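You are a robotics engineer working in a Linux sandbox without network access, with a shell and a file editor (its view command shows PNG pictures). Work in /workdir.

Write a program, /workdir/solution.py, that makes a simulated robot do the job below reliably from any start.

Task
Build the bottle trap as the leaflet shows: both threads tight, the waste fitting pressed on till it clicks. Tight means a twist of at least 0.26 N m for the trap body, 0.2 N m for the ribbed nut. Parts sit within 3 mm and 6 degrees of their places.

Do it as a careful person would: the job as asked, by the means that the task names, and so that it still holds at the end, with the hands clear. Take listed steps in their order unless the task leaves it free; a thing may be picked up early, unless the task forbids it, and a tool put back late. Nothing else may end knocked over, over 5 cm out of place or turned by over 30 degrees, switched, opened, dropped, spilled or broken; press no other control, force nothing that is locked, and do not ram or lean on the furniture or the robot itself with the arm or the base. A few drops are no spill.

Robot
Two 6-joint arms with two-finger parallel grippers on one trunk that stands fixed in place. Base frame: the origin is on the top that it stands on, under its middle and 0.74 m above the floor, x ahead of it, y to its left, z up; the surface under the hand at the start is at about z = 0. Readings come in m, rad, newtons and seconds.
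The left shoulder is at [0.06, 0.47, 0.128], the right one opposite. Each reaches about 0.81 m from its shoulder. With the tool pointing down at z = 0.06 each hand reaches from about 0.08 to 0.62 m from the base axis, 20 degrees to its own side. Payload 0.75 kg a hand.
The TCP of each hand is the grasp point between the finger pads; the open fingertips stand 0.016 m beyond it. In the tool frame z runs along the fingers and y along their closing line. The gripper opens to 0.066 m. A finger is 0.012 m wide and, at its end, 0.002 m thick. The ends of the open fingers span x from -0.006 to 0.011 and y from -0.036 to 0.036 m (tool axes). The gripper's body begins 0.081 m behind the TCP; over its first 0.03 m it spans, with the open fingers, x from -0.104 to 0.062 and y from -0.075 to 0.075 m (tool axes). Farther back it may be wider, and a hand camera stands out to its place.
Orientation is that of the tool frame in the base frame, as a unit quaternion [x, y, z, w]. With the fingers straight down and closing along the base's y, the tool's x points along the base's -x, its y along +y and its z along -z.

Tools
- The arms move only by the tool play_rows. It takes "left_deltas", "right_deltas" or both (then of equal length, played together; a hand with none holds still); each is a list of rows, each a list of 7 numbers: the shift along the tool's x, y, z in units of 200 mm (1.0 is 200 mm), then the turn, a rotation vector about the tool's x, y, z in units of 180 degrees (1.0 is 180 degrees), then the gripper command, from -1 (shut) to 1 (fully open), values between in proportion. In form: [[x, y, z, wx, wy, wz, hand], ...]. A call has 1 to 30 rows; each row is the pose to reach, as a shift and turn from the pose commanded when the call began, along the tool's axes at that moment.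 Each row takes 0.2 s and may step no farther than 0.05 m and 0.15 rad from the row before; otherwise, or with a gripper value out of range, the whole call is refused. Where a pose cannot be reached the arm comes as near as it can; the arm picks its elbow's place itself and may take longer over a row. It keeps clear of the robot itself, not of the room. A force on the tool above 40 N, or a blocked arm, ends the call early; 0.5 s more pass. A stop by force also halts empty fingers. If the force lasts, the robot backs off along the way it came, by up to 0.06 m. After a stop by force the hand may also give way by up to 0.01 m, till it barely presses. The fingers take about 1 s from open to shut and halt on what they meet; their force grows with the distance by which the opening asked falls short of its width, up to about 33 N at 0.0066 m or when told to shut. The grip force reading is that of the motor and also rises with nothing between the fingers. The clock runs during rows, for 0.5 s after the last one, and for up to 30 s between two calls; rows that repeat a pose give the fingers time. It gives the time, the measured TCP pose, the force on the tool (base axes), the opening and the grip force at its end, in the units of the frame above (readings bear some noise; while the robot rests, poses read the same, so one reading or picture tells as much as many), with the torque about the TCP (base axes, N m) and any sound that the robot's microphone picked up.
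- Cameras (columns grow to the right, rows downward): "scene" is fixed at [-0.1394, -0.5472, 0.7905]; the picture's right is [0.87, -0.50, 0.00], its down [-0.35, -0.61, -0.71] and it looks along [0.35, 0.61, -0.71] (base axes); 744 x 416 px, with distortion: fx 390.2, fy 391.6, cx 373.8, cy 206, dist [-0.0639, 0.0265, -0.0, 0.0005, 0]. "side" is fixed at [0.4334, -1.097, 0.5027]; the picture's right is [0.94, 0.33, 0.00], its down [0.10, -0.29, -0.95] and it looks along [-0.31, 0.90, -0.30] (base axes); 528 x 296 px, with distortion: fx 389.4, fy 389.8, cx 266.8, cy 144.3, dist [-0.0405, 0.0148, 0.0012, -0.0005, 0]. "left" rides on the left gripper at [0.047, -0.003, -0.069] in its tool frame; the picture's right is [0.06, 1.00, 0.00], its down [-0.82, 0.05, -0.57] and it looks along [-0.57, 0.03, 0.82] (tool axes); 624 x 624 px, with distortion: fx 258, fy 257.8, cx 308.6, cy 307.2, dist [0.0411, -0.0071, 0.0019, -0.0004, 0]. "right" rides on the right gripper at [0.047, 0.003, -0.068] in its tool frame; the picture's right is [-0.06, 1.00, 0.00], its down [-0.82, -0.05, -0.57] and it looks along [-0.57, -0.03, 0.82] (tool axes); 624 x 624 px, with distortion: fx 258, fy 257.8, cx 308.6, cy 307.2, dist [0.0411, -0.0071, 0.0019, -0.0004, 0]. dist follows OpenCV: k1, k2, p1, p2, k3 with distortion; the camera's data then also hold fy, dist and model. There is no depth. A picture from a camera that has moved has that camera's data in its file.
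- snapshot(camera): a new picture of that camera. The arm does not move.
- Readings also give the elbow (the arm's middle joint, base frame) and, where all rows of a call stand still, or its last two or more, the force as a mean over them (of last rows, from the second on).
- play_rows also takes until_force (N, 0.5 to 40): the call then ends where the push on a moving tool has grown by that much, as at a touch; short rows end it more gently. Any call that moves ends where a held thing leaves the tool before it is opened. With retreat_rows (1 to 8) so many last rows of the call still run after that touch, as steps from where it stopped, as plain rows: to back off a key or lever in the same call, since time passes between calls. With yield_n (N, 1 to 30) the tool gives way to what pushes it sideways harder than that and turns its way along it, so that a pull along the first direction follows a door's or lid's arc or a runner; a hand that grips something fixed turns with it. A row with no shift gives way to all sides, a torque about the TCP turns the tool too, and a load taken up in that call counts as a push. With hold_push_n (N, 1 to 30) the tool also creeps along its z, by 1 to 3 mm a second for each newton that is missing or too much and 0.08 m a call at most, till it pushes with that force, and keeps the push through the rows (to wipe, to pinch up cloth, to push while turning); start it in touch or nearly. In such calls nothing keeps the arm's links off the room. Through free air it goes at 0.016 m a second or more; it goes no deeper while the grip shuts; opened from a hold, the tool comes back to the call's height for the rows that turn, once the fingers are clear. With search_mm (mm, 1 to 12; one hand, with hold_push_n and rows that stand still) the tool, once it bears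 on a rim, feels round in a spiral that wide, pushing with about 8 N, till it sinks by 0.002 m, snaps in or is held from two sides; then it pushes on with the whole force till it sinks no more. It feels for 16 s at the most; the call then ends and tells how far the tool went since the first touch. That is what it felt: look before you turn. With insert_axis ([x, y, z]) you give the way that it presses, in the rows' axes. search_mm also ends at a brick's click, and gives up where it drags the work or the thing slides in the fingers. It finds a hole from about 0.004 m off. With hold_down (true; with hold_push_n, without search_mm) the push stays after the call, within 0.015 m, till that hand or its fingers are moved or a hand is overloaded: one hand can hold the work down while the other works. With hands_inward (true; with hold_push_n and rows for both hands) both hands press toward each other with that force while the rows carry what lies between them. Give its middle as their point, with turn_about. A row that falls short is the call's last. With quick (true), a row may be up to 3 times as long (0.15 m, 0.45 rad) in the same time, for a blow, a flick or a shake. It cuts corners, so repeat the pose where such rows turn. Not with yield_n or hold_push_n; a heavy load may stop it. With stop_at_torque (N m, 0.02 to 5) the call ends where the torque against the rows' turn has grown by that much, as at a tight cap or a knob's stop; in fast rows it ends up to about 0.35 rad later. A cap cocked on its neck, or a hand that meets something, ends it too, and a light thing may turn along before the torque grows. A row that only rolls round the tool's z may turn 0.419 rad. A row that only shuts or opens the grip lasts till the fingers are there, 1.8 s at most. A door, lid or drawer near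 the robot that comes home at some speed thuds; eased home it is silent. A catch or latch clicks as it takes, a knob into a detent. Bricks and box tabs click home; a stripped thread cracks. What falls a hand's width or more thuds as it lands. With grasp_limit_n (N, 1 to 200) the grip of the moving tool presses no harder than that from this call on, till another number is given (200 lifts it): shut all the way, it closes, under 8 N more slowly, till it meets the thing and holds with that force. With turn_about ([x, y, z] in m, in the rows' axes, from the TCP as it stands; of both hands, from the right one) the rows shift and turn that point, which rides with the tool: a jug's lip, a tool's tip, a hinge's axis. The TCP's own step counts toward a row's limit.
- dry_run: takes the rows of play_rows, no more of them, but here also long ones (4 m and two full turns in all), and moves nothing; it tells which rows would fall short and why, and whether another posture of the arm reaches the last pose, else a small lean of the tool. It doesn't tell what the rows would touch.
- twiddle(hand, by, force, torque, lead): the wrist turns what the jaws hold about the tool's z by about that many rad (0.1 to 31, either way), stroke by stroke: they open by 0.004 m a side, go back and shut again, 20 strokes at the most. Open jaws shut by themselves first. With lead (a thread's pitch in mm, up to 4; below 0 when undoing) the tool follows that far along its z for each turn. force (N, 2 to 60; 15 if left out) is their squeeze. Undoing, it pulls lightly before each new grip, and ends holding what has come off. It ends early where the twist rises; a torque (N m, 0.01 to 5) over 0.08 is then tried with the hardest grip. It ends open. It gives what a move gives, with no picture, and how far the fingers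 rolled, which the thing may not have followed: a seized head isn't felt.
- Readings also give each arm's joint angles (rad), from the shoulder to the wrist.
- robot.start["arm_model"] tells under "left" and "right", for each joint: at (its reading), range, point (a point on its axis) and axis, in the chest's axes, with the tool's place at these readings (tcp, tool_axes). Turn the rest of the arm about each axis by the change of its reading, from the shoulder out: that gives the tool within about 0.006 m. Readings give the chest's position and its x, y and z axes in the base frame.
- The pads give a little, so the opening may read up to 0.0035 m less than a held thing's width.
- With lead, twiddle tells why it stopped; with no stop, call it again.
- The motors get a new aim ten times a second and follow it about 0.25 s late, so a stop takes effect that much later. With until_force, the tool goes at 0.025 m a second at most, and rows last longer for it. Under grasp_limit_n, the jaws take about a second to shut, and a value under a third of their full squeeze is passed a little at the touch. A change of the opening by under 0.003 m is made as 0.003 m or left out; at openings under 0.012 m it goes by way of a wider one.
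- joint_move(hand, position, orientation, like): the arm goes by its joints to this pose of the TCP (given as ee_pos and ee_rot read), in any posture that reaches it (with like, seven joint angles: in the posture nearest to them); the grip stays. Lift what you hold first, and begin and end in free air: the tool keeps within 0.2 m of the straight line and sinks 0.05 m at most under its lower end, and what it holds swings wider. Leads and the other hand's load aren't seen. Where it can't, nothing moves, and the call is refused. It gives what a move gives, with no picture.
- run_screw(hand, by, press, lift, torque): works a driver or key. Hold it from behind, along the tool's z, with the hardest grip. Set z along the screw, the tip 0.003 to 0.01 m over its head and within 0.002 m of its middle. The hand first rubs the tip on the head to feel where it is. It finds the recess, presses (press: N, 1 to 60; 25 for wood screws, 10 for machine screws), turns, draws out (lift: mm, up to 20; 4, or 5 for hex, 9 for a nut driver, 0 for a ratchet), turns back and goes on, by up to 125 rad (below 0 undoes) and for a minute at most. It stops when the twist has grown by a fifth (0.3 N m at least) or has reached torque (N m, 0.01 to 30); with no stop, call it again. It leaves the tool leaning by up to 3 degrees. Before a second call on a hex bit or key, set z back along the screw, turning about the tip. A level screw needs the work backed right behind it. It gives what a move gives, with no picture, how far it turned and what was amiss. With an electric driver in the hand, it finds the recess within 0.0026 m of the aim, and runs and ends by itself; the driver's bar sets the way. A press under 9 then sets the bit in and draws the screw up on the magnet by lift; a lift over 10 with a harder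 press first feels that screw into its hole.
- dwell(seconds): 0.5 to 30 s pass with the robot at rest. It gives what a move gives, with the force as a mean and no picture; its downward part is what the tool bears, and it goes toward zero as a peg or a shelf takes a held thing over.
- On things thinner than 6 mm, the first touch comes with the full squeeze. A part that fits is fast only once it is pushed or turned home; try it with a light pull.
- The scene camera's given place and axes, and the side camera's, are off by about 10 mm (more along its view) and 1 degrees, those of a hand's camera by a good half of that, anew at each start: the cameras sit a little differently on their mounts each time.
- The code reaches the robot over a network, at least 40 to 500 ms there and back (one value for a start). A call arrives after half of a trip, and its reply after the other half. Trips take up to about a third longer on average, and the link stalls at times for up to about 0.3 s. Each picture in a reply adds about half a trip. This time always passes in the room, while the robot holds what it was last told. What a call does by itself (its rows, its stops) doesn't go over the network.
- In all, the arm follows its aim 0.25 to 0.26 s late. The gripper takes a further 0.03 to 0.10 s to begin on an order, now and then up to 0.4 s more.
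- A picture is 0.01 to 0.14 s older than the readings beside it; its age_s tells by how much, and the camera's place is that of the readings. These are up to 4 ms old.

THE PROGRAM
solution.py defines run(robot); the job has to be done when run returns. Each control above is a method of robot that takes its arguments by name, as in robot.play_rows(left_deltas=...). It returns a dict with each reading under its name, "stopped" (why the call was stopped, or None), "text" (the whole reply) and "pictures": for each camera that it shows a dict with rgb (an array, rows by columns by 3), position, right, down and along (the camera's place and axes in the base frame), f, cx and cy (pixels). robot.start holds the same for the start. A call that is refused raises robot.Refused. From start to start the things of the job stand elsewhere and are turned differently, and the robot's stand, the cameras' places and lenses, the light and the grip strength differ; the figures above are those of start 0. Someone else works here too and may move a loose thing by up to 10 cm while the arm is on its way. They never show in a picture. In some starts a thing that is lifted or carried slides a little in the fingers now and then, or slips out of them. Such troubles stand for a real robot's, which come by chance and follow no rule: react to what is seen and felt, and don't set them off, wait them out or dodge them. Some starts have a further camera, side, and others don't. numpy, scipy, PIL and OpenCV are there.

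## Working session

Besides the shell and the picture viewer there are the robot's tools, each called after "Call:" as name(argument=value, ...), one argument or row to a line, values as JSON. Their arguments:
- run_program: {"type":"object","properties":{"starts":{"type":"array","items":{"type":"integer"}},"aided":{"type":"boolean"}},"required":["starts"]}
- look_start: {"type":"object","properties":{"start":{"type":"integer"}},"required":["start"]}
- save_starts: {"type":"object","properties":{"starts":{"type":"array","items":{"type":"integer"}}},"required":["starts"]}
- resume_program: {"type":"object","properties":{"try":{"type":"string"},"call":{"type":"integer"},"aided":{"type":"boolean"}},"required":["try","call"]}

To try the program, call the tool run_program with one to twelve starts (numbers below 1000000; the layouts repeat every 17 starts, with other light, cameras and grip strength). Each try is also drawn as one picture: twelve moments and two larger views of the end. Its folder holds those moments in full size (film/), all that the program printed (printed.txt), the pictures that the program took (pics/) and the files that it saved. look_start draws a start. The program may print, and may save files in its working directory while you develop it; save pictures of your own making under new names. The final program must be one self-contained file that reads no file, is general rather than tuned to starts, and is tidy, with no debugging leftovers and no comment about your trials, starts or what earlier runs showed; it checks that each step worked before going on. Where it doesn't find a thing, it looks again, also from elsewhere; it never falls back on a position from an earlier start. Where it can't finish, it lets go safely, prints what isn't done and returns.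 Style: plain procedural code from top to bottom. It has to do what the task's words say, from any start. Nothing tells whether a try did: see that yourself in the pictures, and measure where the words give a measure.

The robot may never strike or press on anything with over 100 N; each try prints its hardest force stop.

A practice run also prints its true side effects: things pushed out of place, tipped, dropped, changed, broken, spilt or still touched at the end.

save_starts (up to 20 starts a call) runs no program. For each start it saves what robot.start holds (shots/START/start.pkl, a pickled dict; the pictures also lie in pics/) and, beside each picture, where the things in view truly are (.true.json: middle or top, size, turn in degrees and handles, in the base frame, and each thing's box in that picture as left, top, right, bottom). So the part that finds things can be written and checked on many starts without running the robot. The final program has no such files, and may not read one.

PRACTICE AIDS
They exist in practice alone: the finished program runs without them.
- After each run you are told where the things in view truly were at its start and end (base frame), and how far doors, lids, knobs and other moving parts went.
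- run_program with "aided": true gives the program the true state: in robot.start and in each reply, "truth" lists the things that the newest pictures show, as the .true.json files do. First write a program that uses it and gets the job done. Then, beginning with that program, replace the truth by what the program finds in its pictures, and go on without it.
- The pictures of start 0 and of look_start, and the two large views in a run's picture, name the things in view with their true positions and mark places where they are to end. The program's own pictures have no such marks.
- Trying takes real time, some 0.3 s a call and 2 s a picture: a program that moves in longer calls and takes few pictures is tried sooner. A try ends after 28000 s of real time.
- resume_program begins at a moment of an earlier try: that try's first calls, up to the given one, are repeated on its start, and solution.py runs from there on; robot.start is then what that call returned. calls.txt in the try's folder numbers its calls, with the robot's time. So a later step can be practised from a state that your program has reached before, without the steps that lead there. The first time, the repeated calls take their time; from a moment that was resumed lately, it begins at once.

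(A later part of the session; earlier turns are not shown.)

```bash
cd /workdir; for s in 118 120; do paste <(grep -E "PROBE|^Trouble" runs/066_start$s/log.txt | sed 's/PROBE //; s/ring.*//' | cut -c1-80) <(grep -E "PROBE|^Trouble" runs/067_start$s/log.txt | sed 's/PROBE //; s/ring.*//' | cut -c1-80); done
```

```text
first rel -61 z 0.086 [0.046, 0.126] cup [0.001, 0.05] tilt 1 	first rel -60 z 0.085 [0.046, 0.125] cup [0.0, 0.049] tilt 1 
0 0.12 rel 169 z 0.081 [0.042, 0.12] cup [0.0, 0.048] tilt 0 	0 0.12 rel 170 z 0.081 [0.042, 0.12] cup [0.0, 0.048] tilt 0 
1 0.02 rel 162 z 0.081 [0.042, 0.12] cup [0.0, 0.048] tilt 0 	1 0.12 rel 163 z 0.081 [0.042, 0.12] cup [0.0, 0.048] tilt 0 
2 0.10 rel 155 z 0.081 [0.042, 0.12] cup [0.0, 0.048] tilt 0 	2 0.06 rel 156 z 0.081 [0.042, 0.12] cup [0.0, 0.048] tilt 0 
3 0.06 rel 148 z 0.081 [0.042, 0.12] cup [0.0, 0.048] tilt 0 	3 0.08 rel 149 z 0.081 [0.042, 0.12] cup [0.0, 0.048] tilt 0 
4 0.09 rel 140 z 0.081 [0.042, 0.12] cup [0.0, 0.048] tilt 0 	4 0.06 rel 142 z 0.081 [0.042, 0.12] cup [0.0, 0.048] tilt 0 
5 0.05 rel 133 z 0.081 [0.042, 0.12] cup [0.0, 0.048] tilt 0 	5 0.07 rel 136 z 0.081 [0.042, 0.12] cup [0.0, 0.048] tilt 0 
6 0.08 rel 127 z 0.081 [0.042, 0.12] cup [0.0, 0.048] tilt 0 	6 0.04 rel 130 z 0.081 [0.042, 0.12] cup [0.0, 0.048] tilt 0 
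7 -0.01 rel 120 z 0.081 [0.042, 0.12] cup [0.0, 0.048] tilt 0 	7 0.05 rel 122 z 0.081 [0.042, 0.12] cup [0.0, 0.048] tilt 0 
8 0.06 rel 113 z 0.08 [0.041, 0.119] cup [0.0, 0.048] tilt 0 	8 0.06 rel 116 z 0.08 [0.041, 0.119] cup [0.0, 0.048] tilt 0 
9 0.02 rel 105 z 0.08 [0.041, 0.119] cup [0.0, 0.048] tilt 0 	9 0.07 rel 110 z 0.08 [0.041, 0.119] cup [0.0, 0.048] tilt 0 
10 0.06 rel 99 z 0.08 [0.041, 0.119] cup [0.0, 0.048] tilt 0 	10 0.05 rel 103 z 0.08 [0.041, 0.119] cup [0.0, 0.048] tilt 0 
11 0.06 rel 92 z 0.08 [0.041, 0.119] cup [0.0, 0.048] tilt 0 	11 0.08 rel 96 z 0.08 [0.041, 0.119] cup [0.0, 0.048] tilt 0 
12 0.06 rel 84 z 0.08 [0.041, 0.119] cup [0.0, 0.048] tilt 0 	12 0.04 rel 89 z 0.08 [0.041, 0.119] cup [0.0, 0.048] tilt 0 
13 0.03 rel 78 z 0.08 [0.041, 0.119] cup [0.0, 0.048] tilt 0 	13 0.09 rel 82 z 0.08 [0.041, 0.119] cup [0.0, 0.048] tilt 0 
14 0.03 rel 71 z 0.08 [0.041, 0.119] cup [0.0, 0.048] tilt 0 	14 0.07 rel 75 z 0.08 [0.041, 0.119] cup [0.0, 0.048] tilt 0 
15 0.05 rel 63 z 0.08 [0.041, 0.119] cup [0.0, 0.048] tilt 0 	15 0.05 rel 68 z 0.08 [0.041, 0.119] cup [0.0, 0.048] tilt 0 
16 0.07 rel 57 z 0.08 [0.041, 0.119] cup [0.0, 0.048] tilt 0 	16 0.12 rel 63 z 0.08 [0.041, 0.119] cup [0.0, 0.048] tilt 0 
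17 0.04 rel 50 z 0.08 [0.041, 0.119] cup [0.0, 0.048] tilt 0 	17 0.07 rel 56 z 0.08 [0.041, 0.119] cup [0.0, 0.048] tilt 0 
18 0.11 rel 42 z 0.08 [0.041, 0.119] cup [0.0, 0.048] tilt 0 	18 0.08 rel 49 z 0.08 [0.041, 0.119] cup [0.0, 0.048] tilt 0 
19 0.05 rel 35 z 0.08 [0.041, 0.119] cup [0.0, 0.048] tilt 0 	19 0.10 rel 43 z 0.08 [0.041, 0.119] cup [0.0, 0.048] tilt 0 
20 0.05 rel 29 z 0.08 [0.041, 0.119] cup [0.0, 0.048] tilt 0 	20 0.07 rel 35 z 0.08 [0.041, 0.119] cup [0.0, 0.048] tilt 0 
21 0.05 rel 21 z 0.08 [0.041, 0.119] cup [0.0, 0.048] tilt 0 	21 0.10 rel 28 z 0.08 [0.041, 0.119] cup [0.0, 0.048] tilt 0 
22 -0.01 rel 14 z 0.08 [0.041, 0.119] cup [0.0, 0.048] tilt 0 	22 0.12 rel 22 z 0.08 [0.041, 0.119] cup [0.0, 0.048] tilt 0 
23 0.02 rel 7 z 0.08 [0.041, 0.119] cup [0.0, 0.048] tilt 0 	23 0.07 rel 16 z 0.08 [0.041, 0.119] cup [0.0, 0.048] tilt 0 
24 0.05 rel -1 z 0.08 [0.041, 0.119] cup [0.0, 0.048] tilt 0 	24 0.08 rel 9 z 0.08 [0.041, 0.119] cup [0.0, 0.048] tilt 0 
25 0.09 rel -8 z 0.079 [0.04, 0.118] cup [0.0, 0.048] tilt 0 	25 0.08 rel 2 z 0.08 [0.041, 0.119] cup [0.0, 0.048] tilt 0 
26 0.04 rel -15 z 0.079 [0.04, 0.118] cup [0.0, 0.048] tilt 0 	26 0.07 rel -4 z 0.079 [0.04, 0.118] cup [0.0, 0.048] tilt 0 
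27 0.08 rel -22 z 0.079 [0.04, 0.118] cup [0.0, 0.048] tilt 0 	27 0.11 rel -11 z 0.079 [0.04, 0.118] cup [0.0, 0.048] tilt 0 
28 0.04 rel -29 z 0.079 [0.04, 0.118] cup [0.0, 0.048] tilt 0 	28 0.11 rel -18 z 0.079 [0.04, 0.118] cup [0.0, 0.048] tilt 0 
29 0.09 rel -36 z 0.079 [0.04, 0.118] cup [0.0, 0.048] tilt 0 	29 0.04 rel -25 z 0.079 [0.04, 0.118] cup [0.0, 0.048] tilt 0 
30 0.08 rel -43 z 0.079 [0.04, 0.118] cup [0.0, 0.048] tilt 0 	30 0.06 rel -31 z 0.079 [0.04, 0.118] cup [0.0, 0.048] tilt 0 
31 0.07 rel -50 z 0.079 [0.04, 0.118] cup [0.0, 0.048] tilt 0 	31 0.07 rel -34 z 0.079 [0.04, 0.118] cup [0.0, 0.048] tilt 0 
32 0.00 rel -57 z 0.079 [0.04, 0.118] cup [0.0, 0.048] tilt 0 	32 0.07 rel -36 z 0.079 [0.04, 0.118] cup [0.0, 0.048] tilt 0 
33 0.10 rel -60 z 0.079 [0.04, 0.118] cup [0.0, 0.048] tilt 0 	33 0.07 rel -36 z 0.079 [0.04, 0.118] cup [0.0, 0.048] tilt 0 
Trouble: the body is not where it was	first rel -26 z 0.085 [0.045, 0.125] cup [0.0, 0.049] tilt 1 
first rel -47 z 0.086 [0.046, 0.126] cup [0.0, 0.048] tilt 1 	0 0.08 rel -156 z 0.081 [0.042, 0.12] cup [0.0, 0.048] tilt 0 
0 0.07 rel 179 z 0.081 [0.042, 0.12] cup [0.0, 0.048] tilt 0 	1 0.05 rel -163 z 0.081 [0.042, 0.12] cup [0.0, 0.048] tilt 0 
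1 0.12 rel 172 z 0.081 [0.042, 0.12] cup [0.0, 0.048] tilt 0 	2 0.05 rel -170 z 0.081 [0.042, 0.12] cup [0.0, 0.048] tilt 0 
2 0.06 rel 165 z 0.081 [0.042, 0.12] cup [0.0, 0.048] tilt 0 	3 0.05 rel -177 z 0.081 [0.042, 0.12] cup [0.0, 0.048] tilt 0 
3 0.06 rel 158 z 0.081 [0.042, 0.12] cup [0.0, 0.048] tilt 0 	4 0.06 rel 176 z 0.081 [0.042, 0.12] cup [0.0, 0.048] tilt 0 
4 0.05 rel 150 z 0.081 [0.042, 0.12] cup [0.0, 0.048] tilt 0 	5 0.04 rel 169 z 0.081 [0.042, 0.12] cup [0.0, 0.048] tilt 0 
5 0.05 rel 147 z 0.081 [0.042, 0.12] cup [0.0, 0.048] tilt 0 	6 0.06 rel 161 z 0.081 [0.042, 0.12] cup [0.0, 0.048] tilt 0 
6 0.10 rel 140 z 0.081 [0.042, 0.12] cup [0.0, 0.048] tilt 0 	7 0.03 rel 154 z 0.081 [0.042, 0.12] cup [0.0, 0.048] tilt 0 
7 0.06 rel 134 z 0.081 [0.042, 0.12] cup [0.0, 0.048] tilt 0 	8 0.08 rel 147 z 0.08 [0.041, 0.119] cup [0.0, 0.048] tilt 0 
8 0.06 rel 127 z 0.08 [0.041, 0.119] cup [0.0, 0.048] tilt 0 	9 0.07 rel 141 z 0.08 [0.041, 0.119] cup [0.0, 0.048] tilt 0 
9 0.11 rel 120 z 0.08 [0.041, 0.119] cup [0.0, 0.048] tilt 0 	10 0.05 rel 134 z 0.08 [0.041, 0.119] cup [0.0, 0.048] tilt 0 
10 0.05 rel 113 z 0.08 [0.041, 0.119] cup [0.0, 0.048] tilt 0 	11 0.04 rel 126 z 0.08 [0.041, 0.119] cup [0.0, 0.048] tilt 0 
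11 0.04 rel 107 z 0.08 [0.041, 0.119] cup [0.0, 0.048] tilt 0 	12 0.06 rel 119 z 0.08 [0.041, 0.119] cup [0.0, 0.048] tilt 0 
12 0.01 rel 99 z 0.08 [0.041, 0.119] cup [0.0, 0.048] tilt 0 	13 0.07 rel 112 z 0.08 [0.041, 0.119] cup [0.0, 0.048] tilt 0 
13 0.03 rel 92 z 0.08 [0.041, 0.119] cup [0.0, 0.048] tilt 0 	14 0.08 rel 106 z 0.08 [0.041, 0.119] cup [0.0, 0.048] tilt 0 
14 0.03 rel 86 z 0.08 [0.041, 0.119] cup [0.0, 0.048] tilt 0 	15 0.12 rel 99 z 0.08 [0.041, 0.119] cup [0.0, 0.048] tilt 0 
15 0.08 rel 79 z 0.08 [0.041, 0.119] cup [0.0, 0.048] tilt 0 	16 0.09 rel 91 z 0.08 [0.041, 0.119] cup [0.0, 0.048] tilt 0 
16 0.04 rel 73 z 0.08 [0.041, 0.119] cup [0.0, 0.048] tilt 0 	17 0.08 rel 84 z 0.08 [0.041, 0.119] cup [0.0, 0.048] tilt 0 
17 0.08 rel 65 z 0.08 [0.041, 0.119] cup [0.0, 0.048] tilt 0 	18 0.05 rel 77 z 0.08 [0.041, 0.119] cup [0.0, 0.048] tilt 0 
18 0.05 rel 59 z 0.08 [0.041, 0.119] cup [0.0, 0.048] tilt 0 	19 0.03 rel 71 z 0.08 [0.041, 0.119] cup [0.0, 0.048] tilt 0 
19 0.07 rel 52 z 0.08 [0.041, 0.119] cup [0.0, 0.048] tilt 0 	20 0.10 rel 63 z 0.08 [0.041, 0.119] cup [0.0, 0.048] tilt 0 
20 0.05 rel 45 z 0.08 [0.041, 0.119] cup [0.0, 0.048] tilt 0 	21 0.11 rel 56 z 0.08 [0.041, 0.119] cup [0.0, 0.048] tilt 0 
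21 0.08 rel 38 z 0.08 [0.041, 0.119] cup [0.0, 0.048] tilt 0 	22 0.07 rel 48 z 0.08 [0.041, 0.119] cup [0.0, 0.048] tilt 0 
22 0.06 rel 31 z 0.08 [0.041, 0.119] cup [0.0, 0.048] tilt 0 	23 0.05 rel 41 z 0.08 [0.041, 0.119] cup [0.0, 0.048] tilt 0 
23 0.09 rel 25 z 0.08 [0.041, 0.119] cup [0.0, 0.048] tilt 0 	24 0.09 rel 34 z 0.08 [0.041, 0.119] cup [0.0, 0.048] tilt 0 
24 0.12 rel 18 z 0.08 [0.041, 0.119] cup [0.0, 0.048] tilt 0 	25 0.09 rel 27 z 0.079 [0.04, 0.118] cup [0.0, 0.048] tilt 0 
25 0.07 rel 11 z 0.08 [0.041, 0.119] cup [0.0, 0.048] tilt 0 	26 0.06 rel 20 z 0.079 [0.04, 0.118] cup [0.0, 0.048] tilt 0 
26 0.07 rel 3 z 0.079 [0.04, 0.118] cup [0.0, 0.048] tilt 0 	27 0.07 rel 12 z 0.079 [0.04, 0.118] cup [0.0, 0.048] tilt 0 
27 0.13 rel -2 z 0.079 [0.04, 0.118] cup [0.0, 0.048] tilt 0 	28 0.05 rel 7 z 0.079 [0.04, 0.118] cup [0.0, 0.048] tilt 0 
28 0.11 rel -10 z 0.079 [0.04, 0.118] cup [0.0, 0.048] tilt 0 	29 0.11 rel 0 z 0.079 [0.04, 0.118] cup [0.0, 0.048] tilt 0 
29 0.14 rel -16 z 0.079 [0.04, 0.118] cup [0.0, 0.048] tilt 0 	30 0.13 rel -3 z 0.079 [0.04, 0.118] cup [0.0, 0.048] tilt 0 
30 0.06 rel -22 z 0.079 [0.04, 0.118] cup [0.0, 0.048] tilt 0 	31 0.18 rel -4 z 0.079 [0.04, 0.118] cup [0.0, 0.048] tilt 0 
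31 0.13 rel -27 z 0.079 [0.04, 0.118] cup [0.0, 0.048] tilt 0 	32 0.15 rel -5 z 0.079 [0.04, 0.118] cup [0.0, 0.048] tilt 0 
32 0.05 rel -34 z 0.079 [0.04, 0.118] cup [0.0, 0.048] tilt 0 	33 0.17 rel -6 z 0.079 [0.04, 0.118] cup [0.0, 0.048] tilt 0 
33 0.11 rel -40 z 0.079 [0.04, 0.118] cup [0.0, 0.048] tilt 0 	
```

```bash
cd /workdir/dev; cat eye.py cal.py parts.py
```

```text
# ---------------------------------------------------------------- the hand cameras

def frame(p, R=np.eye(3)):
    T = np.eye(4)
    T[:3, :3], T[:3, 3] = R, p
    return T


def carry(T, points):
    return points @ T[:3, :3].T + T[:3, 3]


def shifted(T, x):
    """The pose T moved by x[:3] and turned by x[3:] about its own place."""
    return frame(T[:3, 3] + x[:3], turn(x[3:]) @ T[:3, :3])


def aslant(angle, heading):
    """Axes whose z leans by this angle toward this heading."""
    return turn(UP * heading) @ turn([0, angle, 0])


def axes_along(axis):
    return aslant(np.arccos(np.clip(axis[2], -1, 1)), np.arctan2(axis[1], axis[0]))


def upright(T):
    return frame(T[:3, 3], aslant(0, np.arctan2(T[1, 0], T[0, 0])))


def lattice(*steps):
    return np.stack(np.meshgrid(*steps, indexing='ij'), -1)


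def learn_mounts(start):
    S['mount'] = {}
    for hand in HANDS:
        picture = start['pictures'][hand]
        axes = np.array([picture['right'], picture['down'], picture['along']]).T
        given = frame(picture['position'], Rotation.from_matrix(axes).as_matrix())
        S['mount'][hand] = np.linalg.inv(frame(*chain(hand, joints(hand))[:2])) @ given


def mount(hand):
    """The camera in the tool's frame."""
    T, cal = S['mount'][hand], S['cal'][hand]
    return frame(T[:3, 3] + cal[6:9], turn(cal[9:12]) @ T[:3, :3])


def tool(view):
    return frame(*truly(view['hand'], view['q'])[:2])


def camera(view):
    return tool(view) @ mount(view['hand'])


def make_view(hand, picture, q, width):
    lens = (picture['f'], picture.get('fy', picture['f']), picture['cx'], picture['cy'], picture.get('dist', np.zeros(5)))
    return {'hand': hand, 'q': q, 'width': width, 'lens': lens, 'rgb': picture['rgb']}


def look(hand):
    call('dwell', seconds=1.0)
    picture = call('snapshot', camera=hand)['pictures'][hand]
    return make_view(hand, picture, joints(hand), opening(hand))


def project(view, points):
    """Pixels of points given in the camera's frame."""
    fx, fy, cx, cy, (k1, k2, p1, p2, _) = view['lens']
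    depth = np.maximum(points[..., 2], 1e-3)
    x, y = points[..., 0] / depth, points[..., 1] / depth
    r2 = np.minimum(x * x + y * y, 4.0)
    k = 1 + k1 * r2 + k2 * r2 * r2
    return np.stack([fx * (x * k + 2 * p1 * x * y + p2 * (r2 + 2 * x * x)) + cx,
                     fy * (y * k + p1 * (r2 + 2 * y * y) + 2 * p2 * x * y) + cy], -1)


def sample(image, pixels):
    pixels = np.clip(pixels, -10, 2000).astype(np.float32)
    return cv2.remap(image, pixels[..., 0], pixels[..., 1], cv2.INTER_LINEAR)


def normals(view, points, tangents):
    """Pixels of edge points, and the edges' normals in the picture."""
    pixels = project(view, points)
    along = project(view, points + 1e-4 * tangents) - pixels
    along /= np.linalg.norm(along, axis=-1, keepdims=True) + 1e-12
    return pixels, np.stack([-along[..., 1], along[..., 0]], -1)


def seek_edges(view, pixels, across, reach, polarity):
    """How far along its normal each point's edge lies, and how distinct it is (0 to 1)."""
    if 'smooth' not in view:
        view['smooth'] = cv2.GaussianBlur(view['rgb'].astype(np.float32), (0, 0), 0.6)
    step = 0.5 if reach < 8 else 1.0
    offsets = np.arange(-reach - 2 * step, reach + 2.1 * step, step)
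    grid = pixels[:, None] + offsets[:, None] * across[:, None]
    along = (across[:, ::-1] * [1, -1])[:, None]
    profile = sum(sample(view['smooth'], grid + k * along) for k in (-1.2, 0, 1.2)) / 3
    slope = (profile[:, 2:] - profile[:, :-2]) / (2 * step)
    slope = polarity * slope.mean(-1) if polarity else np.sqrt((slope ** 2).mean(-1))
    before, middle, after = slope[:, :-2], slope[:, 1:-1], slope[:, 2:]
    contrast = middle / (profile[:, 2:-2].mean(-1) + 40)
    merit = np.sqrt(np.maximum(contrast, 0)) * (middle >= before) * (middle > after) / (1 + (offsets[2:-2] / reach) ** 2)
    best = np.arange(len(pixels)), merit.argmax(1)
    bend = np.maximum(2 * middle[best] - before[best] - after[best], 1e-6)
    shift = offsets[2:-2][best[1]] + step * np.clip(0.5 * (after[best] - before[best]) / bend, -0.5, 0.5)
    clear = (merit[best] > 0) * contrast[best] ** 2
    return shift, clear / (clear + (0.08 if polarity else 0.03) ** 2)


def fit(x, spread, staged, outlines, reaches, centre=None):
    """Adjust x until the outlines lie on the edges in the pictures.

    staged(x) gives, for each sighting, the thing's pose in the camera's frame; outlines(poses) gives its view, edge
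    points, their tangents and their polarity. Returns x and, for each sighting, the share of its outline that was found.
    """
    centre = x.copy() if centre is None else centre
    free = np.eye(len(x))[np.array(spread) > 0]
    spread = free @ spread
    for reach in reaches:
        poses = staged(x)
        found = []
        for T, (view, points, tangents, polarity) in zip(poses, outlines(poses)):
            if len(points) < 6:
                found.append(None)
                continue
            pixels, across = normals(view, carry(T, points), tangents @ T[:3, :3].T)
            shift, clear = seek_edges(view, pixels, across, reach, polarity)
            found.append((view, points, across, (pixels * across).sum(1) + shift, clear))
        nudged = [staged(x + 1e-5 * unit) for unit in free]
        rates = [np.array([(moved[k] - T)[:3] for moved in nudged]) / 1e-5 for k, T in enumerate(poses)]
        for scale in np.geomspace(reach / 2, max(0.6, reach / 8), 4):
            H, g, shares = np.diag(spread ** -2.0), free @ (centre - x) / spread ** 2, []
            for T, rate, match in zip(staged(x), rates, found):
                if match is None:
                    shares.append(0.0)
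                    continue
                view, points, across, goal, clear = match
                seen = carry(T, points)
                miss = goal - (project(view, seen) * across).sum(1)
                pull = np.c_[across, -(across * seen[:, :2]).sum(1) / seen[:, 2]] * view['lens'][0] / seen[:, 2:]
                J = (pull[:, :, None] * np.c_[points, np.ones(len(points))][:, None]).reshape(-1, 12) @ rate.reshape(-1, 12).T
                weight = clear / (1 + (miss / scale) ** 2) ** 2
                trust = weight / (scale ** 2 * (2 + len(points) / 60))
                H, g = H + J.T @ (J * trust[:, None]), g + J.T @ (miss * trust)
                shares.append(float(np.mean(clear / (1 + (miss / 1.2) ** 4))))
            x = x + np.linalg.solve(H, g) @ free
    return x, shares


# ---------------------------------------------------------------- fingers and trays, which calibrate the arms

FINGER = 1e-3 * np.array([[-19.0, 6.4, -70.9], [-22.0, 7.9, -60.2], [-26.28, 6.93, -53.45], [-1.17, -0.1, 14.55],
                          [8.48, 0.36, 16.49], [18.41, 24.43, -35.57], [29.3, 22.2, -49.9], [26.8, 26.0, -59.2], [19.8, 34.0, -71.9]])
TRAY = np.array([0.1, 0.135, 0.013, 0.002, 0.0015])
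CAL_SPREAD = np.r_[np.radians([0.8, 0.6, 0.6, 2.5, 2.5, 2.5]), [0.006] * 3, np.radians([0.6] * 3), 0.004, 0.002, 0.002]


def finger_points(view, side):
    return (FINGER + [0, view['width'] / 2, 0]) * [1, side, 1]


def unhidden(view, pixels):
    """Which pixels lie in the picture and clear of the fingers."""
    if 'free' not in view:
        height, width = view['rgb'].shape[:2]
        free = np.zeros((height, width), np.uint8)
        free[4:-4, 4:-4] = 1
        for side in (-1, 1):
            corners = project(view, carry(np.linalg.inv(mount(view['hand'])), finger_points(view, side)))
            cv2.fillPoly(free, [np.int32(corners)], 0)
            cv2.polylines(free, [np.int32(corners)], True, 0, 11)
        view['free'] = free
    return sample(view['free'], pixels.reshape(-1, 1, 2)).reshape(pixels.shape[:-1]) > 0 if pixels.size else np.zeros(0, bool)


def finger_outline(view):
    points, tangents = [], []
    for side in (-1, 1):
        corners = finger_points(view, side)
        for a, b, count in ((2, 3, 30), (3, 4, 4), (4, 5, 30)):
            points.append(np.linspace(corners[a], corners[b], count + 2)[1:-1])
            tangents.append(np.tile(side * (corners[a] - corners[b]) / np.linalg.norm(corners[a] - corners[b]), (count, 1)))
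    return view, np.vstack(points), np.vstack(tangents), 1


def tray_outline(view, T):
    eye = np.linalg.inv(T)[:3, 3]
    points, tangents = [], []
    for out, half, length in (((1, 0, 0), *TRAY[:2]), ((0, 1, 0), *TRAY[1::-1]), ((-1, 0, 0), *TRAY[:2]), ((0, -1, 0), *TRAY[1::-1])):
        out = np.array(out, float)
        beyond = eye @ out - half
        radius = TRAY[4] if beyond > 0 else TRAY[3]
        level = radius if beyond > 0 else TRAY[2] - radius
        slant = np.arctan2(-beyond, eye[2] - level)
        middle = out * (half - radius + radius * np.cos(slant)) + UP * (level + radius * np.sin(slant))
        steps = np.arange(0.02 - length, length - 0.019, 0.005)
        points.append(middle + steps[:, None] * np.cross(UP, out))
        tangents.append(np.tile(np.cross(UP, out), (len(steps), 1)))
    points, tangents = np.vstack(points), np.vstack(tangents)
    seen = carry(T, points)
    keep = (seen[:, 2] > 0.03) & unhidden(view, project(view, seen))
    return view, points[keep], tangents[keep], 1


def overhead(view, image, height, corner, shape, step):
    """The picture as it falls on a level plane, in rows along x, and where it is valid."""
    x, y = np.meshgrid(corner[0] + step * np.arange(shape[0]), corner[1] + step * np.arange(shape[1]), indexing='ij')
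    seen = carry(np.linalg.inv(camera(view)), np.stack([x, y, np.full(x.shape, height)], -1))
    pixels = project(view, seen)
    unhidden(view, pixels[:1, :1])
    return sample(image, pixels), (seen[..., 2] > 0.03) & (sample(view['free'], pixels) > 0)


def find_tray(view):
    """How well the dark tray on this hand's side stands out from the light table (0 to 1), and its rough place."""
    shoulder = SHOULDER[view['hand']]
    step, corner = 0.005, np.array([-0.2, shoulder[1] / 2 - 0.35])
    flat, valid = overhead(view, view['rgb'].mean(-1).astype(np.float32), 0.008, corner, (160, 140), step)
    light = np.float32(valid * np.clip((flat / np.percentile(flat[valid], 85) - 0.58) / 0.12, -1, 1))
    x, y = np.meshgrid(corner[0] + step * np.arange(160), corner[1] + step * np.arange(140), indexing='ij')
    possible = (np.hypot(x - shoulder[0], y - shoulder[1]) > 0.16) & (np.hypot(x, y) > 0.13) & (y * shoulder[1] > 0)
    x, y = np.meshgrid(*[step * np.arange(-42, 43)] * 2, indexing='ij')
    best = (-1, None)
    for yaw in np.radians(np.arange(0, 180, 3)):
        outside = np.maximum(np.abs(x * np.cos(yaw) + y * np.sin(yaw)) - TRAY[0], np.abs(y * np.cos(yaw) - x * np.sin(yaw)) - TRAY[1])
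        pattern = np.where(outside > 0, 1.0 * (outside < 0.025), -0.3 - 0.7 * (outside > -0.025))
        match = possible * cv2.filter2D(light, -1, np.float32(pattern / np.abs(pattern).sum()), borderType=cv2.BORDER_CONSTANT)
        cell = np.unravel_index(match.argmax(), match.shape)
        if match[cell] > best[0]:
            best = (match[cell], frame([*(corner + step * np.array(cell)), 0], turn([0, 0, yaw])))
    return best


# ---------------------------------------------------------------- the parts

# Sections through the parts' walls: (radius, height) in mm, outward along the base and up the outside.
SECTIONS = {
    'cup': [(0, 0), (25.8, 0), (28.2, 3.7), (28, 35.8), (24, 35.8), (23.8, 47.8), (21, 46.9), (21, 5.4), (0, 5.4)],
    'ring': [(24.9, 0), (28.3, 0), (28.5, 4), (24.7, 4)],
    'body': [(24.6, 0), (28.6, 0), (28.6, 16.5), (28.1, 17), (28.1, 58), (26.6, 62), (19.3, 63.5), (19.3, 78), (16.4, 78),
             (16.4, 58), (24.6, 58)],
    'outlet': [(13, 22), (16, 22), (16, 55.5), (13, 55.5)],
    'tube': [(13.1, 0), (16.1, 0), (16.1, 69.8), (19, 69.8), (19, 72.5), (16.1, 72.5), (16.1, 125), (13.1, 124.4)],
    'washer': [(16.9, 0), (19.3, 0), (19.5, 6), (16.5, 6)],
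    'nut': [(20.2, 0), (24.5, 0), (24.6, 26), (16.5, 26), (17, 22.4), (20.2, 22.4)],
    'fitting': [(16.6, 0), (20.1, 0), (20.1, 20), (23.2, 29), (23.4, 42), (29, 43), (29.1, 44.3), (22.6, 46), (20.4, 42),
                (20.4, 30), (13, 30), (13, 22), (16.4, 22)],
    'strainer': [(0, 0), (19.5, 0), (19.5, 8), (18.2, 10), (6.5, 10), (6.5, 33), (5.8, 34), (0, 34)],
}
MARKS = {'tube': [(16.1, 100.5), (16.1, 103)]}
OUTLET = frame([0, 0, 0.036], turn([0, np.pi / 2, 0]))
PIECES = {name: [(name, np.eye(4))] for name in SECTIONS}
PIECES['body'].append(('outlet', OUTLET))
GRAIN = 0.00025


def solid(name):
    """The section as a raster, a little shrunk, for telling what it hides."""
    rasters = S.setdefault('solid', {})
    if name not in rasters:
        raster = np.zeros((520, 130), np.uint8)
        cv2.fillPoly(raster, [np.int32(np.round(1e-3 * np.array(SECTIONS[name]) / GRAIN + [0, 2]))], 1)
        rasters[name] = cv2.erode(raster, np.ones((3, 3), np.uint8))
    return rasters[name]


def blocked(name, points, eye):
    """Which of these points the piece hides from the eye, all in the piece's frame."""
    height = 1e-3 * max(z for _, z in SECTIONS[name])
    ray = eye - points
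    length = np.linalg.norm(ray, axis=1, keepdims=True)
    ray = ray / length
    middle = UP * height / 2
    bound = np.hypot(height / 2, 0.03)
    nearest = ((middle - points) * ray).sum(1)
    near = np.flatnonzero((np.linalg.norm(points + nearest[:, None] * ray - middle, axis=1) < bound) & (nearest > -bound))
    hidden = np.zeros(len(points), bool)
    if len(near):
        steps = np.maximum(nearest[near] - bound, 0.0008)[:, None] + np.arange(0, 2 * bound, 0.0012)
        path = points[near, None] + np.minimum(steps, length[near])[..., None] * ray[near, None]
        cells = np.stack([np.hypot(path[..., 0], path[..., 1]), path[..., 2]], -1) / GRAIN + [0, 2]
        hidden[near] = sample(solid(name), cells).any(1)
    return hidden


def contours(name, eye, gap):
    """Points and tangents of a piece's rims and flanks as seen from the eye, about gap apart."""
    section = 1e-3 * np.array(SECTIONS[name], float)
    walls = np.roll(section, -1, 0) - section
    outward = walls[:, ::-1] * [1, -1] / np.linalg.norm(walls, axis=1, keepdims=True)
    distance, toward = np.hypot(eye[0], eye[1]), np.arctan2(eye[1], eye[0])
    rims = [(corner, outward[k - 1], outward[k]) for k, corner in enumerate(section) if corner[0] > 0]
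    rims += [(1e-3 * np.array(mark), np.array([1.0, 0.0]), np.array([1.0, 0.0])) for mark in MARKS.get(name, [])]
    points, tangents = [], []
    for (r, z), before, after in rims:
        angles = np.linspace(0, 2 * np.pi, max(16, int(2 * np.pi * r / gap)), endpoint=False)
        facing = [nr * (distance * np.cos(angles - toward) - r) + nz * (eye[2] - z) > 0 for nr, nz in (before, after)]
        convex = before[0] * after[1] - before[1] * after[0] > 0
        sharp = before @ after < 0.6 or before @ after == 1
        angles = angles[(facing[0] & facing[1] & sharp) | ((facing[0] ^ facing[1]) & convex)]
        points.append(np.c_[r * np.cos(angles), r * np.sin(angles), np.full(len(angles), z)])
        tangents.append(np.c_[-np.sin(angles), np.cos(angles), np.zeros(len(angles))])
    for start, wall, (nr, nz) in zip(section, walls, outward):
        count = int(np.linalg.norm(wall) / gap)
        grazing = (nr * start[0] - nz * (eye[2] - start[1])) / (nr * distance) if nr > 0.3 else 1
        if count and abs(grazing) < 1:
            r, z = (start + (np.arange(count)[:, None] + 0.5) / count * wall).T
            for angle in toward + np.array([-1, 1]) * np.arccos(grazing):
                points.append(np.c_[r * np.cos(angle), r * np.sin(angle), z])
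                tangents.append(np.tile([-nz * np.cos(angle), -nz * np.sin(angle), nr], (count, 1)))
    return np.vstack(points), np.vstack(tangents)


def in_sight(view, points, parts):
    """Which points of the camera's frame are hidden neither by the fingers nor by these parts, given as (name, pose)."""
    keep = (points[:, 2] > 0.02) & unhidden(view, project(view, points))
    for part, where in parts:
        for piece, inner in PIECES[part]:
            back = np.linalg.inv(where @ inner)
            keep[keep] = ~blocked(piece, carry(back, points[keep]), back[:3, 3])
    return keep


def part_outline(view, name, T, others=(), spacing=3.0):
    """The visible edges of a part whose pose in the camera's frame is T, among other parts that may hide it."""
    eye = np.linalg.inv(T)[:3, 3]
    gap = max(0.0012, spacing * np.linalg.norm(eye) / view['lens'][0])
    points, tangents = [], []
    for piece, inner in PIECES[name]:
        p, t = contours(piece, carry(np.linalg.inv(inner), eye), gap)
        points.append(carry(inner, p))
        tangents.append(t @ inner[:3, :3].T)
    points, tangents = np.vstack(points), np.vstack(tangents)
    keep = in_sight(view, carry(T, points), [(name, T), *others])
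    return view, points[keep], tangents[keep], 0
```

```bash
cd /workdir/dev; cat find.py
```

```text
# ---------------------------------------------------------------- finding parts

HEIGHT = {name: 1e-3 * max(z for _, z in section) for name, section in SECTIONS.items()}
FLOOR, RIB = 0.004, 0.012
AREA, CELL = (np.array([-0.15, -0.5]), (480, 800)), 0.00125
LYING = {'cup': 90, 'body': 90, 'tube': 87.6, 'nut': 90, 'fitting': 78, 'strainer': 118}
HUE = {'ring': np.array([-1.0, 0.0, 1.0]), 'washer': np.array([1.0, -1.0, 0.0])}


def directions(image, faint):
    """The direction of edges, as cosine and sine of twice their normal's angle, fading where they are faint."""
    flat = cv2.GaussianBlur(np.log(np.float32(image) + 40), (0, 0), 0.8)
    gx, gy = cv2.Sobel(flat, -1, 1, 0) / 8, cv2.Sobel(flat, -1, 0, 1) / 8
    xx, xy, yy = (cv2.transform(product, np.full((1, 3), 1 / 3)) for product in (gx * gx, gx * gy, gy * gy))
    return np.dstack([xx - yy, 2 * xy]) / (xx + yy + faint ** 2)[..., None]


def grain(views, height):
    """The direction of edges on a level plane, over all views."""
    total, count = np.zeros((2, *AREA[1]), np.float32), np.ones(AREA[1], np.float32)
    for view in views:
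        eye = camera(view)[:3, 3]
        sight = eye[2] - height
        low, high = (np.int32(np.clip((eye[:2] + side * sight - AREA[0]) / CELL, 0, AREA[1])) for side in (-1, 1))
        if (high - low).min() < 10:
            continue
        flat, valid = overhead(view, view['rgb'].astype(np.float32), height, AREA[0] + CELL * low, high - low, CELL)
        total[:, low[0]:high[0], low[1]:high[1]] += valid * directions(flat.transpose(1, 0, 2), 0.03).T
        count[low[0]:high[0], low[1]:high[1]] += valid
    return total / count


def peaks(match, count):
    """The highest matches on the plane, each with its place."""
    found = []
    for _ in range(count):
        i, j = np.unravel_index(match.argmax(), match.shape)
        found.append((float(match[i, j]), AREA[0] + CELL * np.array([i, j])))
        match[max(i - 8, 0):i + 9, max(j - 8, 0):j + 9] = -1
    return found


def agreement(fields, points, normal_angles):
    """For each place, how well edges through these points, with these normals, agree with the field that goes with each."""
    match = np.zeros((AREA[1][0] - 120, AREA[1][1] - 120), np.float32)
    for field, (i, j), angle in zip(fields, np.int32(np.round(points[:, :2] / CELL)) + 60, normal_angles):
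        for channel, wave in zip(field, (np.cos, np.sin)):
            cv2.scaleAdd(channel[i:i + match.shape[0], j:j + match.shape[1]], wave(2 * angle) / len(points), match, match)
    return np.pad(match, 60)


def rim_places(views, piece, z, height):
    """Places, each with its match, where the views show the rims that a piece has at z lying level at this height."""
    radii = [1e-3 * r for r, level in SECTIONS[piece] if abs(level - z) < 1.8 and r > 10]
    angles = np.tile(np.radians(np.arange(0, 360, 3)), len(radii))
    points = np.repeat(radii, 120)[:, None] * np.c_[np.cos(angles), np.sin(angles)]
    return peaks(agreement([grain(views, height)] * len(points), points, angles), 5)


def standing_guesses(name, views, bases=(FLOOR, 0.0)):
    piece, inner = max(PIECES[name], key=lambda entry: entry[1][2, 3] + HEIGHT[entry[0]] * entry[1][2, 2])
    top = max(z for r, z in SECTIONS[piece] if r > 10)
    found = [(match, frame([*place, base])) for base in bases for match, place in rim_places(views, piece, top, base + inner[2, 3] + top / 1000)]
    return [T for _, T in sorted(found, key=lambda guess: -guess[0])[:6]]


def leaning_guesses(name, views):
    pivot = frame(UP * 0.8 * HEIGHT[name])
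    return [T @ pivot @ frame(0, aslant(0.22, heading)) @ np.linalg.inv(pivot)
            for T in standing_guesses(name, views, [0.008])[:3] for heading in np.radians(np.arange(0, 360, 72))]


def inverted_guesses(name, views):
    height = FLOOR / 2 + HEIGHT[name]
    places = rim_places(views, name, 0, height) if name in ('cup', 'nut', 'fitting') else []
    return [frame([*place, height], aslant(np.pi, 0)) for _, place in places]


def coloured(name, colours):
    colours = np.float32(colours)
    return colours @ HUE[name] / (colours.max(-1) + 10)


def ring_guesses(name, views):
    """Circles through the places where the views agree on thin lines in a rubber ring's colour."""
    masks = [cv2.morphologyEx(np.uint8(coloured(name, view['rgb']) > 0.35), cv2.MORPH_TOPHAT, np.ones((25, 25))) for view in views]

    def votes(points, width):
        total = np.zeros(points.shape[:-1])
        for view, mask in zip(views, masks):
            if mask.any():
                pixels = project(view, carry(np.linalg.inv(camera(view)), points)).reshape(-1, points.shape[2], 2)
                total += sample(cv2.dilate(mask, np.ones((width, width))), pixels).reshape(total.shape)
        return total

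    room = lattice(np.arange(-0.12, 0.42, 0.006), np.arange(-0.48, 0.48, 0.006), np.arange(0.002, 0.19, 0.006))
    density, guesses = uniform_filter(np.maximum(votes(room, 5) - 1, 0) ** 3, 9, mode='constant'), []
    for _ in range(3):
        middle = room.reshape(-1, 3)[density.argmax()]
        density[np.linalg.norm(room - middle, axis=-1) < 0.06] = 0
        near = middle + lattice(*[np.arange(-0.045, 0.045, 0.0015)] * 3)
        count = votes(near, 1)
        for share in (0.55, 0.8):
            cloud = near[count >= max(share * count.max(), 2)]
            if len(cloud) > 30:
                normal = np.linalg.eigh(np.cov(cloud.T))[1][:, 0]
                R = axes_along(np.copysign(1, normal[2]) * normal)
                flat = (cloud - cloud.mean(0)) @ R[:, :2]
                centre = np.linalg.lstsq(np.c_[2 * flat, np.ones(len(flat))], (flat ** 2).sum(1), rcond=None)[0][:2]
                for part in (1.0, 0.7, 0.4):
                    axes = aslant(part * np.arccos(R[2, 2]), np.arctan2(R[1, 2], R[0, 2]))
                    guesses.append(frame(cloud.mean(0) + R[:, :2] @ centre - axes[:, 2] * HEIGHT[name] / 2, axes))
    return guesses


def lying_guesses(name, views):
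    if name == 'stack':
        return [T @ frame(-UP * S['stack']['body']) for T in lying_guesses('body', views)] if 'body' in S['stack'] else []
    R = turn([0, np.radians(LYING[name]), 0])
    lowest = 1e-3 * min(r * R[2, 0] + z * R[2, 2] for r, z in SECTIONS[name])
    T = frame([-R[0, 2] * HEIGHT[name] / 2, 0, FLOOR / 2 - lowest], R)
    points, tangents = contours(name, R[2], 0.003)
    keep = ~blocked(name, points, R[2]) & (np.abs(tangents @ R[2]) < 0.5)
    points, tangents = carry(T, points[keep]), tangents[keep] @ R.T
    levels = np.round(points[:, 2] / 0.004)
    fields = {level: cv2.GaussianBlur(grain(views, 0.004 * level).T, (0, 0), 1.0).T for level in set(levels)}
    fields = {level: np.ascontiguousarray(field / (np.hypot(*field) + 0.15)) for level, field in fields.items()}
    found = []
    for heading in np.radians(np.arange(0, 360, 5)):
        spin = frame(0, turn(UP * heading))
        match = agreement([fields[level] for level in levels], carry(spin, points), np.arctan2(tangents[:, 0], -tangents[:, 1]) + heading)
        found += [(score, frame([*place, 0]) @ spin @ T) for score, place in peaks(match, 2)]
    guesses = []
    for score, P in sorted(found, key=lambda guess: -guess[0]):
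        if len(guesses) < 8 and all(np.linalg.norm(P[:3, 3] - Q[:3, 3]) > 0.01 or P[:3, 2] @ Q[:3, 2] < 0.95 for Q in guesses):
            guesses.append(P)
            if S.get('verbose'): print('      guess', mm(P[:3, 3]), round(score, 2))  #D
    return guesses


def refine(name, T, views, spread, reaches=(4, 2), others=(), held=False):
    """Fit a part's pose (in the tool's frame if held) to the views; also gives the share of its outline that was found."""
    eyes = [np.linalg.inv(mount(view['hand']) if held else camera(view)) for view in views]
    around = [[(part, np.linalg.inv(camera(view)) @ where) for part, where in others] for view in views]
    counts = []

    def outlines(poses):
        seen = [part_outline(view, name, P, near) for view, P, near in zip(views, poses, around)]
        counts[:] = [len(outline[1]) for outline in seen]
        return seen

    x, shares = fit(np.zeros(6), spread, lambda x: [eye @ shifted(T, x) for eye in eyes], outlines, reaches)
    return shifted(T, x), float(np.dot(shares, counts) / (sum(counts) + 20))


def locate(name, guesses, view, span, spread, others=(), held=False):
    """Like refine for one view, but first scanning round each guess by this span."""
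    eye = np.linalg.inv(mount(view['hand']) if held else camera(view))
    near = [(part, np.linalg.inv(camera(view)) @ where) for part, where in others]
    field = cv2.GaussianBlur(directions(view['rgb'], 0.015), (0, 0), 0.8)
    steps = lattice(*[np.arange(-size, size + 1e-6, 0.0008) for size in span]).reshape(-1, 3)
    starts = []
    for T in guesses:
        _, points, tangents, _ = part_outline(view, name, eye @ T, near, 7.0)
        if len(points) < 10:
            continue
        nx, ny = normals(view, carry(eye @ T, points), tangents @ (eye @ T)[:3, :3].T)[1].T
        match = np.einsum('spc,pc->s', sample(field, project(view, carry(eye, carry(T, points) + steps[:, None]))),
                          np.c_[nx * nx - ny * ny, 2 * nx * ny]) / (len(points) + 10)
        for _ in range(3):
            step = steps[match.argmax()]
            starts.append((match.max(), shifted(T, np.r_[step, 0, 0, 0])))
            match[np.linalg.norm(steps - step, axis=1) < 0.002] = -1
    fits = [refine(name, T, [view], spread, (3, 2, 2), others, held) for _, T in sorted(starts, key=lambda start: -start[0])[:4]]
    return max(fits, key=lambda result: result[1], default=(guesses[0], 0.0))


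def clearest(views, p, count):
    """The views that show this place largest."""
    def size(view):
        seen = carry(np.linalg.inv(camera(view)), p + 0.02 * np.r_[np.eye(3), -np.eye(3)])
        return np.mean(unhidden(view, project(view, seen)) & (seen[:, 2] > 0.03)) ** 2 / np.linalg.norm(seen[0])
    return sorted(views, key=size)[-count:]


def tint(name, T, views, others=()):
    """Whether a rubber ring's own colour shows along its top."""
    r = 1e-3 * np.mean([r for r, _ in SECTIONS[name]])
    angles = np.radians(np.arange(0, 360, 10))
    colours = [np.zeros(3)]
    for view in views:
        eye = np.linalg.inv(camera(view))
        points = carry(eye @ T, np.c_[r * np.cos(angles), r * np.sin(angles), np.full(36, HEIGHT[name])])
        keep = in_sight(view, points, [(part, eye @ where) for part, where in others])
        colours += list(sample(view['rgb'], project(view, points)[None])[0][keep])
    return np.median(coloured(name, colours)) > 0.25


def aim_outlet(T, outlet, views):
    """Turn a part about its axis so that its outlet lies where the views show it."""
    def match(P):
        total = []
        for view in views:
            seen = np.linalg.inv(camera(view)) @ P
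            _, points, tangents, _ = part_outline(view, 'outlet', seen @ outlet, [('barrel', seen)])
            if len(points):
                shift, clear = seek_edges(view, *normals(view, carry(seen @ outlet, points), tangents @ (seen @ outlet)[:3, :3].T), 3, 0)
                total += list(clear ** 3 / (1 + (shift / 2) ** 2))
        return sum(total) / (len(total) + 30)
    turned = [T @ frame(0, turn(UP * angle)) for angle in np.radians(np.arange(0, 360, 6))]
    return max((P for P in turned if P[2, 0] > -0.4), key=match)


def find(name, views, known, hints=()):
    """The best pose for a part in these views, away from the known parts, and the share of its outline that was found."""
    PIECES['barrel'] = [(piece, inner) for piece, inner in PIECES[name] if piece != 'outlet']
    others, best = list(known.items()), (np.eye(4), 0.0)
    kinds = [ring_guesses] if name in HUE else [standing_guesses, lying_guesses, inverted_guesses, leaning_guesses]
    for guesses in [lambda *_: hints, *kinds]:
        for T in guesses(name, views) if best[1] < 0.66 else []:
            middle = carry(T, UP * HEIGHT[name] / 2)
            if name not in HUE and any(np.linalg.norm(carry(P, UP * HEIGHT[part] / 2) - middle) < 0.025 for part, P in others):
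                continue
            near, tilt = clearest(views, middle, 4), 0.08 * (abs(T[2, 2]) < 1)
            T, share = refine('barrel', T, near, [0.004, 0.004, 0.003, tilt, tilt, tilt], (5, 3, 2), others)
            if S.get('verbose'): print('     ',guesses.__name__,name,np.round(T[:3,3]*1000),round(np.degrees(np.arccos(min(T[2,2],1)))),round(share,2))  #D
            if share > best[1] and (name not in HUE or tint(name, T, near, others)):
                best = (upright(T) if T[2, 2] > 0.997 else T, share)
    if 'outlet' in dict(PIECES[name]) and best[1]:
        near = clearest(views, carry(best[0], UP * HEIGHT[name] / 2), 5)
        spread = [0.002] * 3 + [0.06 * (best[0][2, 2] < 0.997)] * 2 + [0.08]
        best = refine(name, aim_outlet(best[0], dict(PIECES[name])['outlet'], near), near, spread, others=others)
    return best


def calibrate(views, shadows, things, reaches):
    """Fit joint offsets, camera mounts and the things' poses to the views of the things and of the fingers."""
    hands, names, first = list(shadows), list(things), dict(things)
    pairs = [(view, name) for view in views for name in names
             if name not in PIECES or np.linalg.norm(camera(view)[:3, 3] - things[name][:3, 3]) < 0.42]

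    def staged(x):
        S['cal'].update(zip(hands, x[:15 * len(hands)].reshape(-1, 15)))
        things.update({name: shifted(first[name], step) for name, step in zip(names, x[15 * len(hands):].reshape(-1, 6))})
        eyes = {id(view): np.linalg.inv(camera(view)) for view in views}
        return [np.linalg.inv(mount(hand)) for hand in hands] + [eyes[id(view)] @ things[name] for view, name in pairs]

    def outlines(poses):
        seen = [finger_outline(shadows[hand]) for hand in hands]
        for (view, name), T in zip(pairs, poses[len(hands):]):
            eye = T @ np.linalg.inv(things[name])
            others = [(part, eye @ things[part]) for part in names if part in PIECES and part != name]
            seen.append(part_outline(view, name, T, others) if name in PIECES else tray_outline(view, T))
        return seen

    spread = [CAL_SPREAD] * len(hands)
    for name in names:
        if name not in PIECES:
            spread.append([0.05, 0.05, 0, 0, 0, 0.2])
        else:
            spread.append([0.01, 0.01, 0.002, 0, 0, 0.1 * (name == 'body')] if things[name][2, 2] > 0.9 else [0.01] * 3 + [0.1] * 3)
    x = np.concatenate([S['cal'][hand] for hand in hands] + [np.zeros(6 * len(names))])
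    x, shares = fit(x, np.concatenate(spread), staged, outlines, reaches, np.zeros(len(x)))
    staged(x)
    for view in views:
        view.pop('free', None)
    return shares
```

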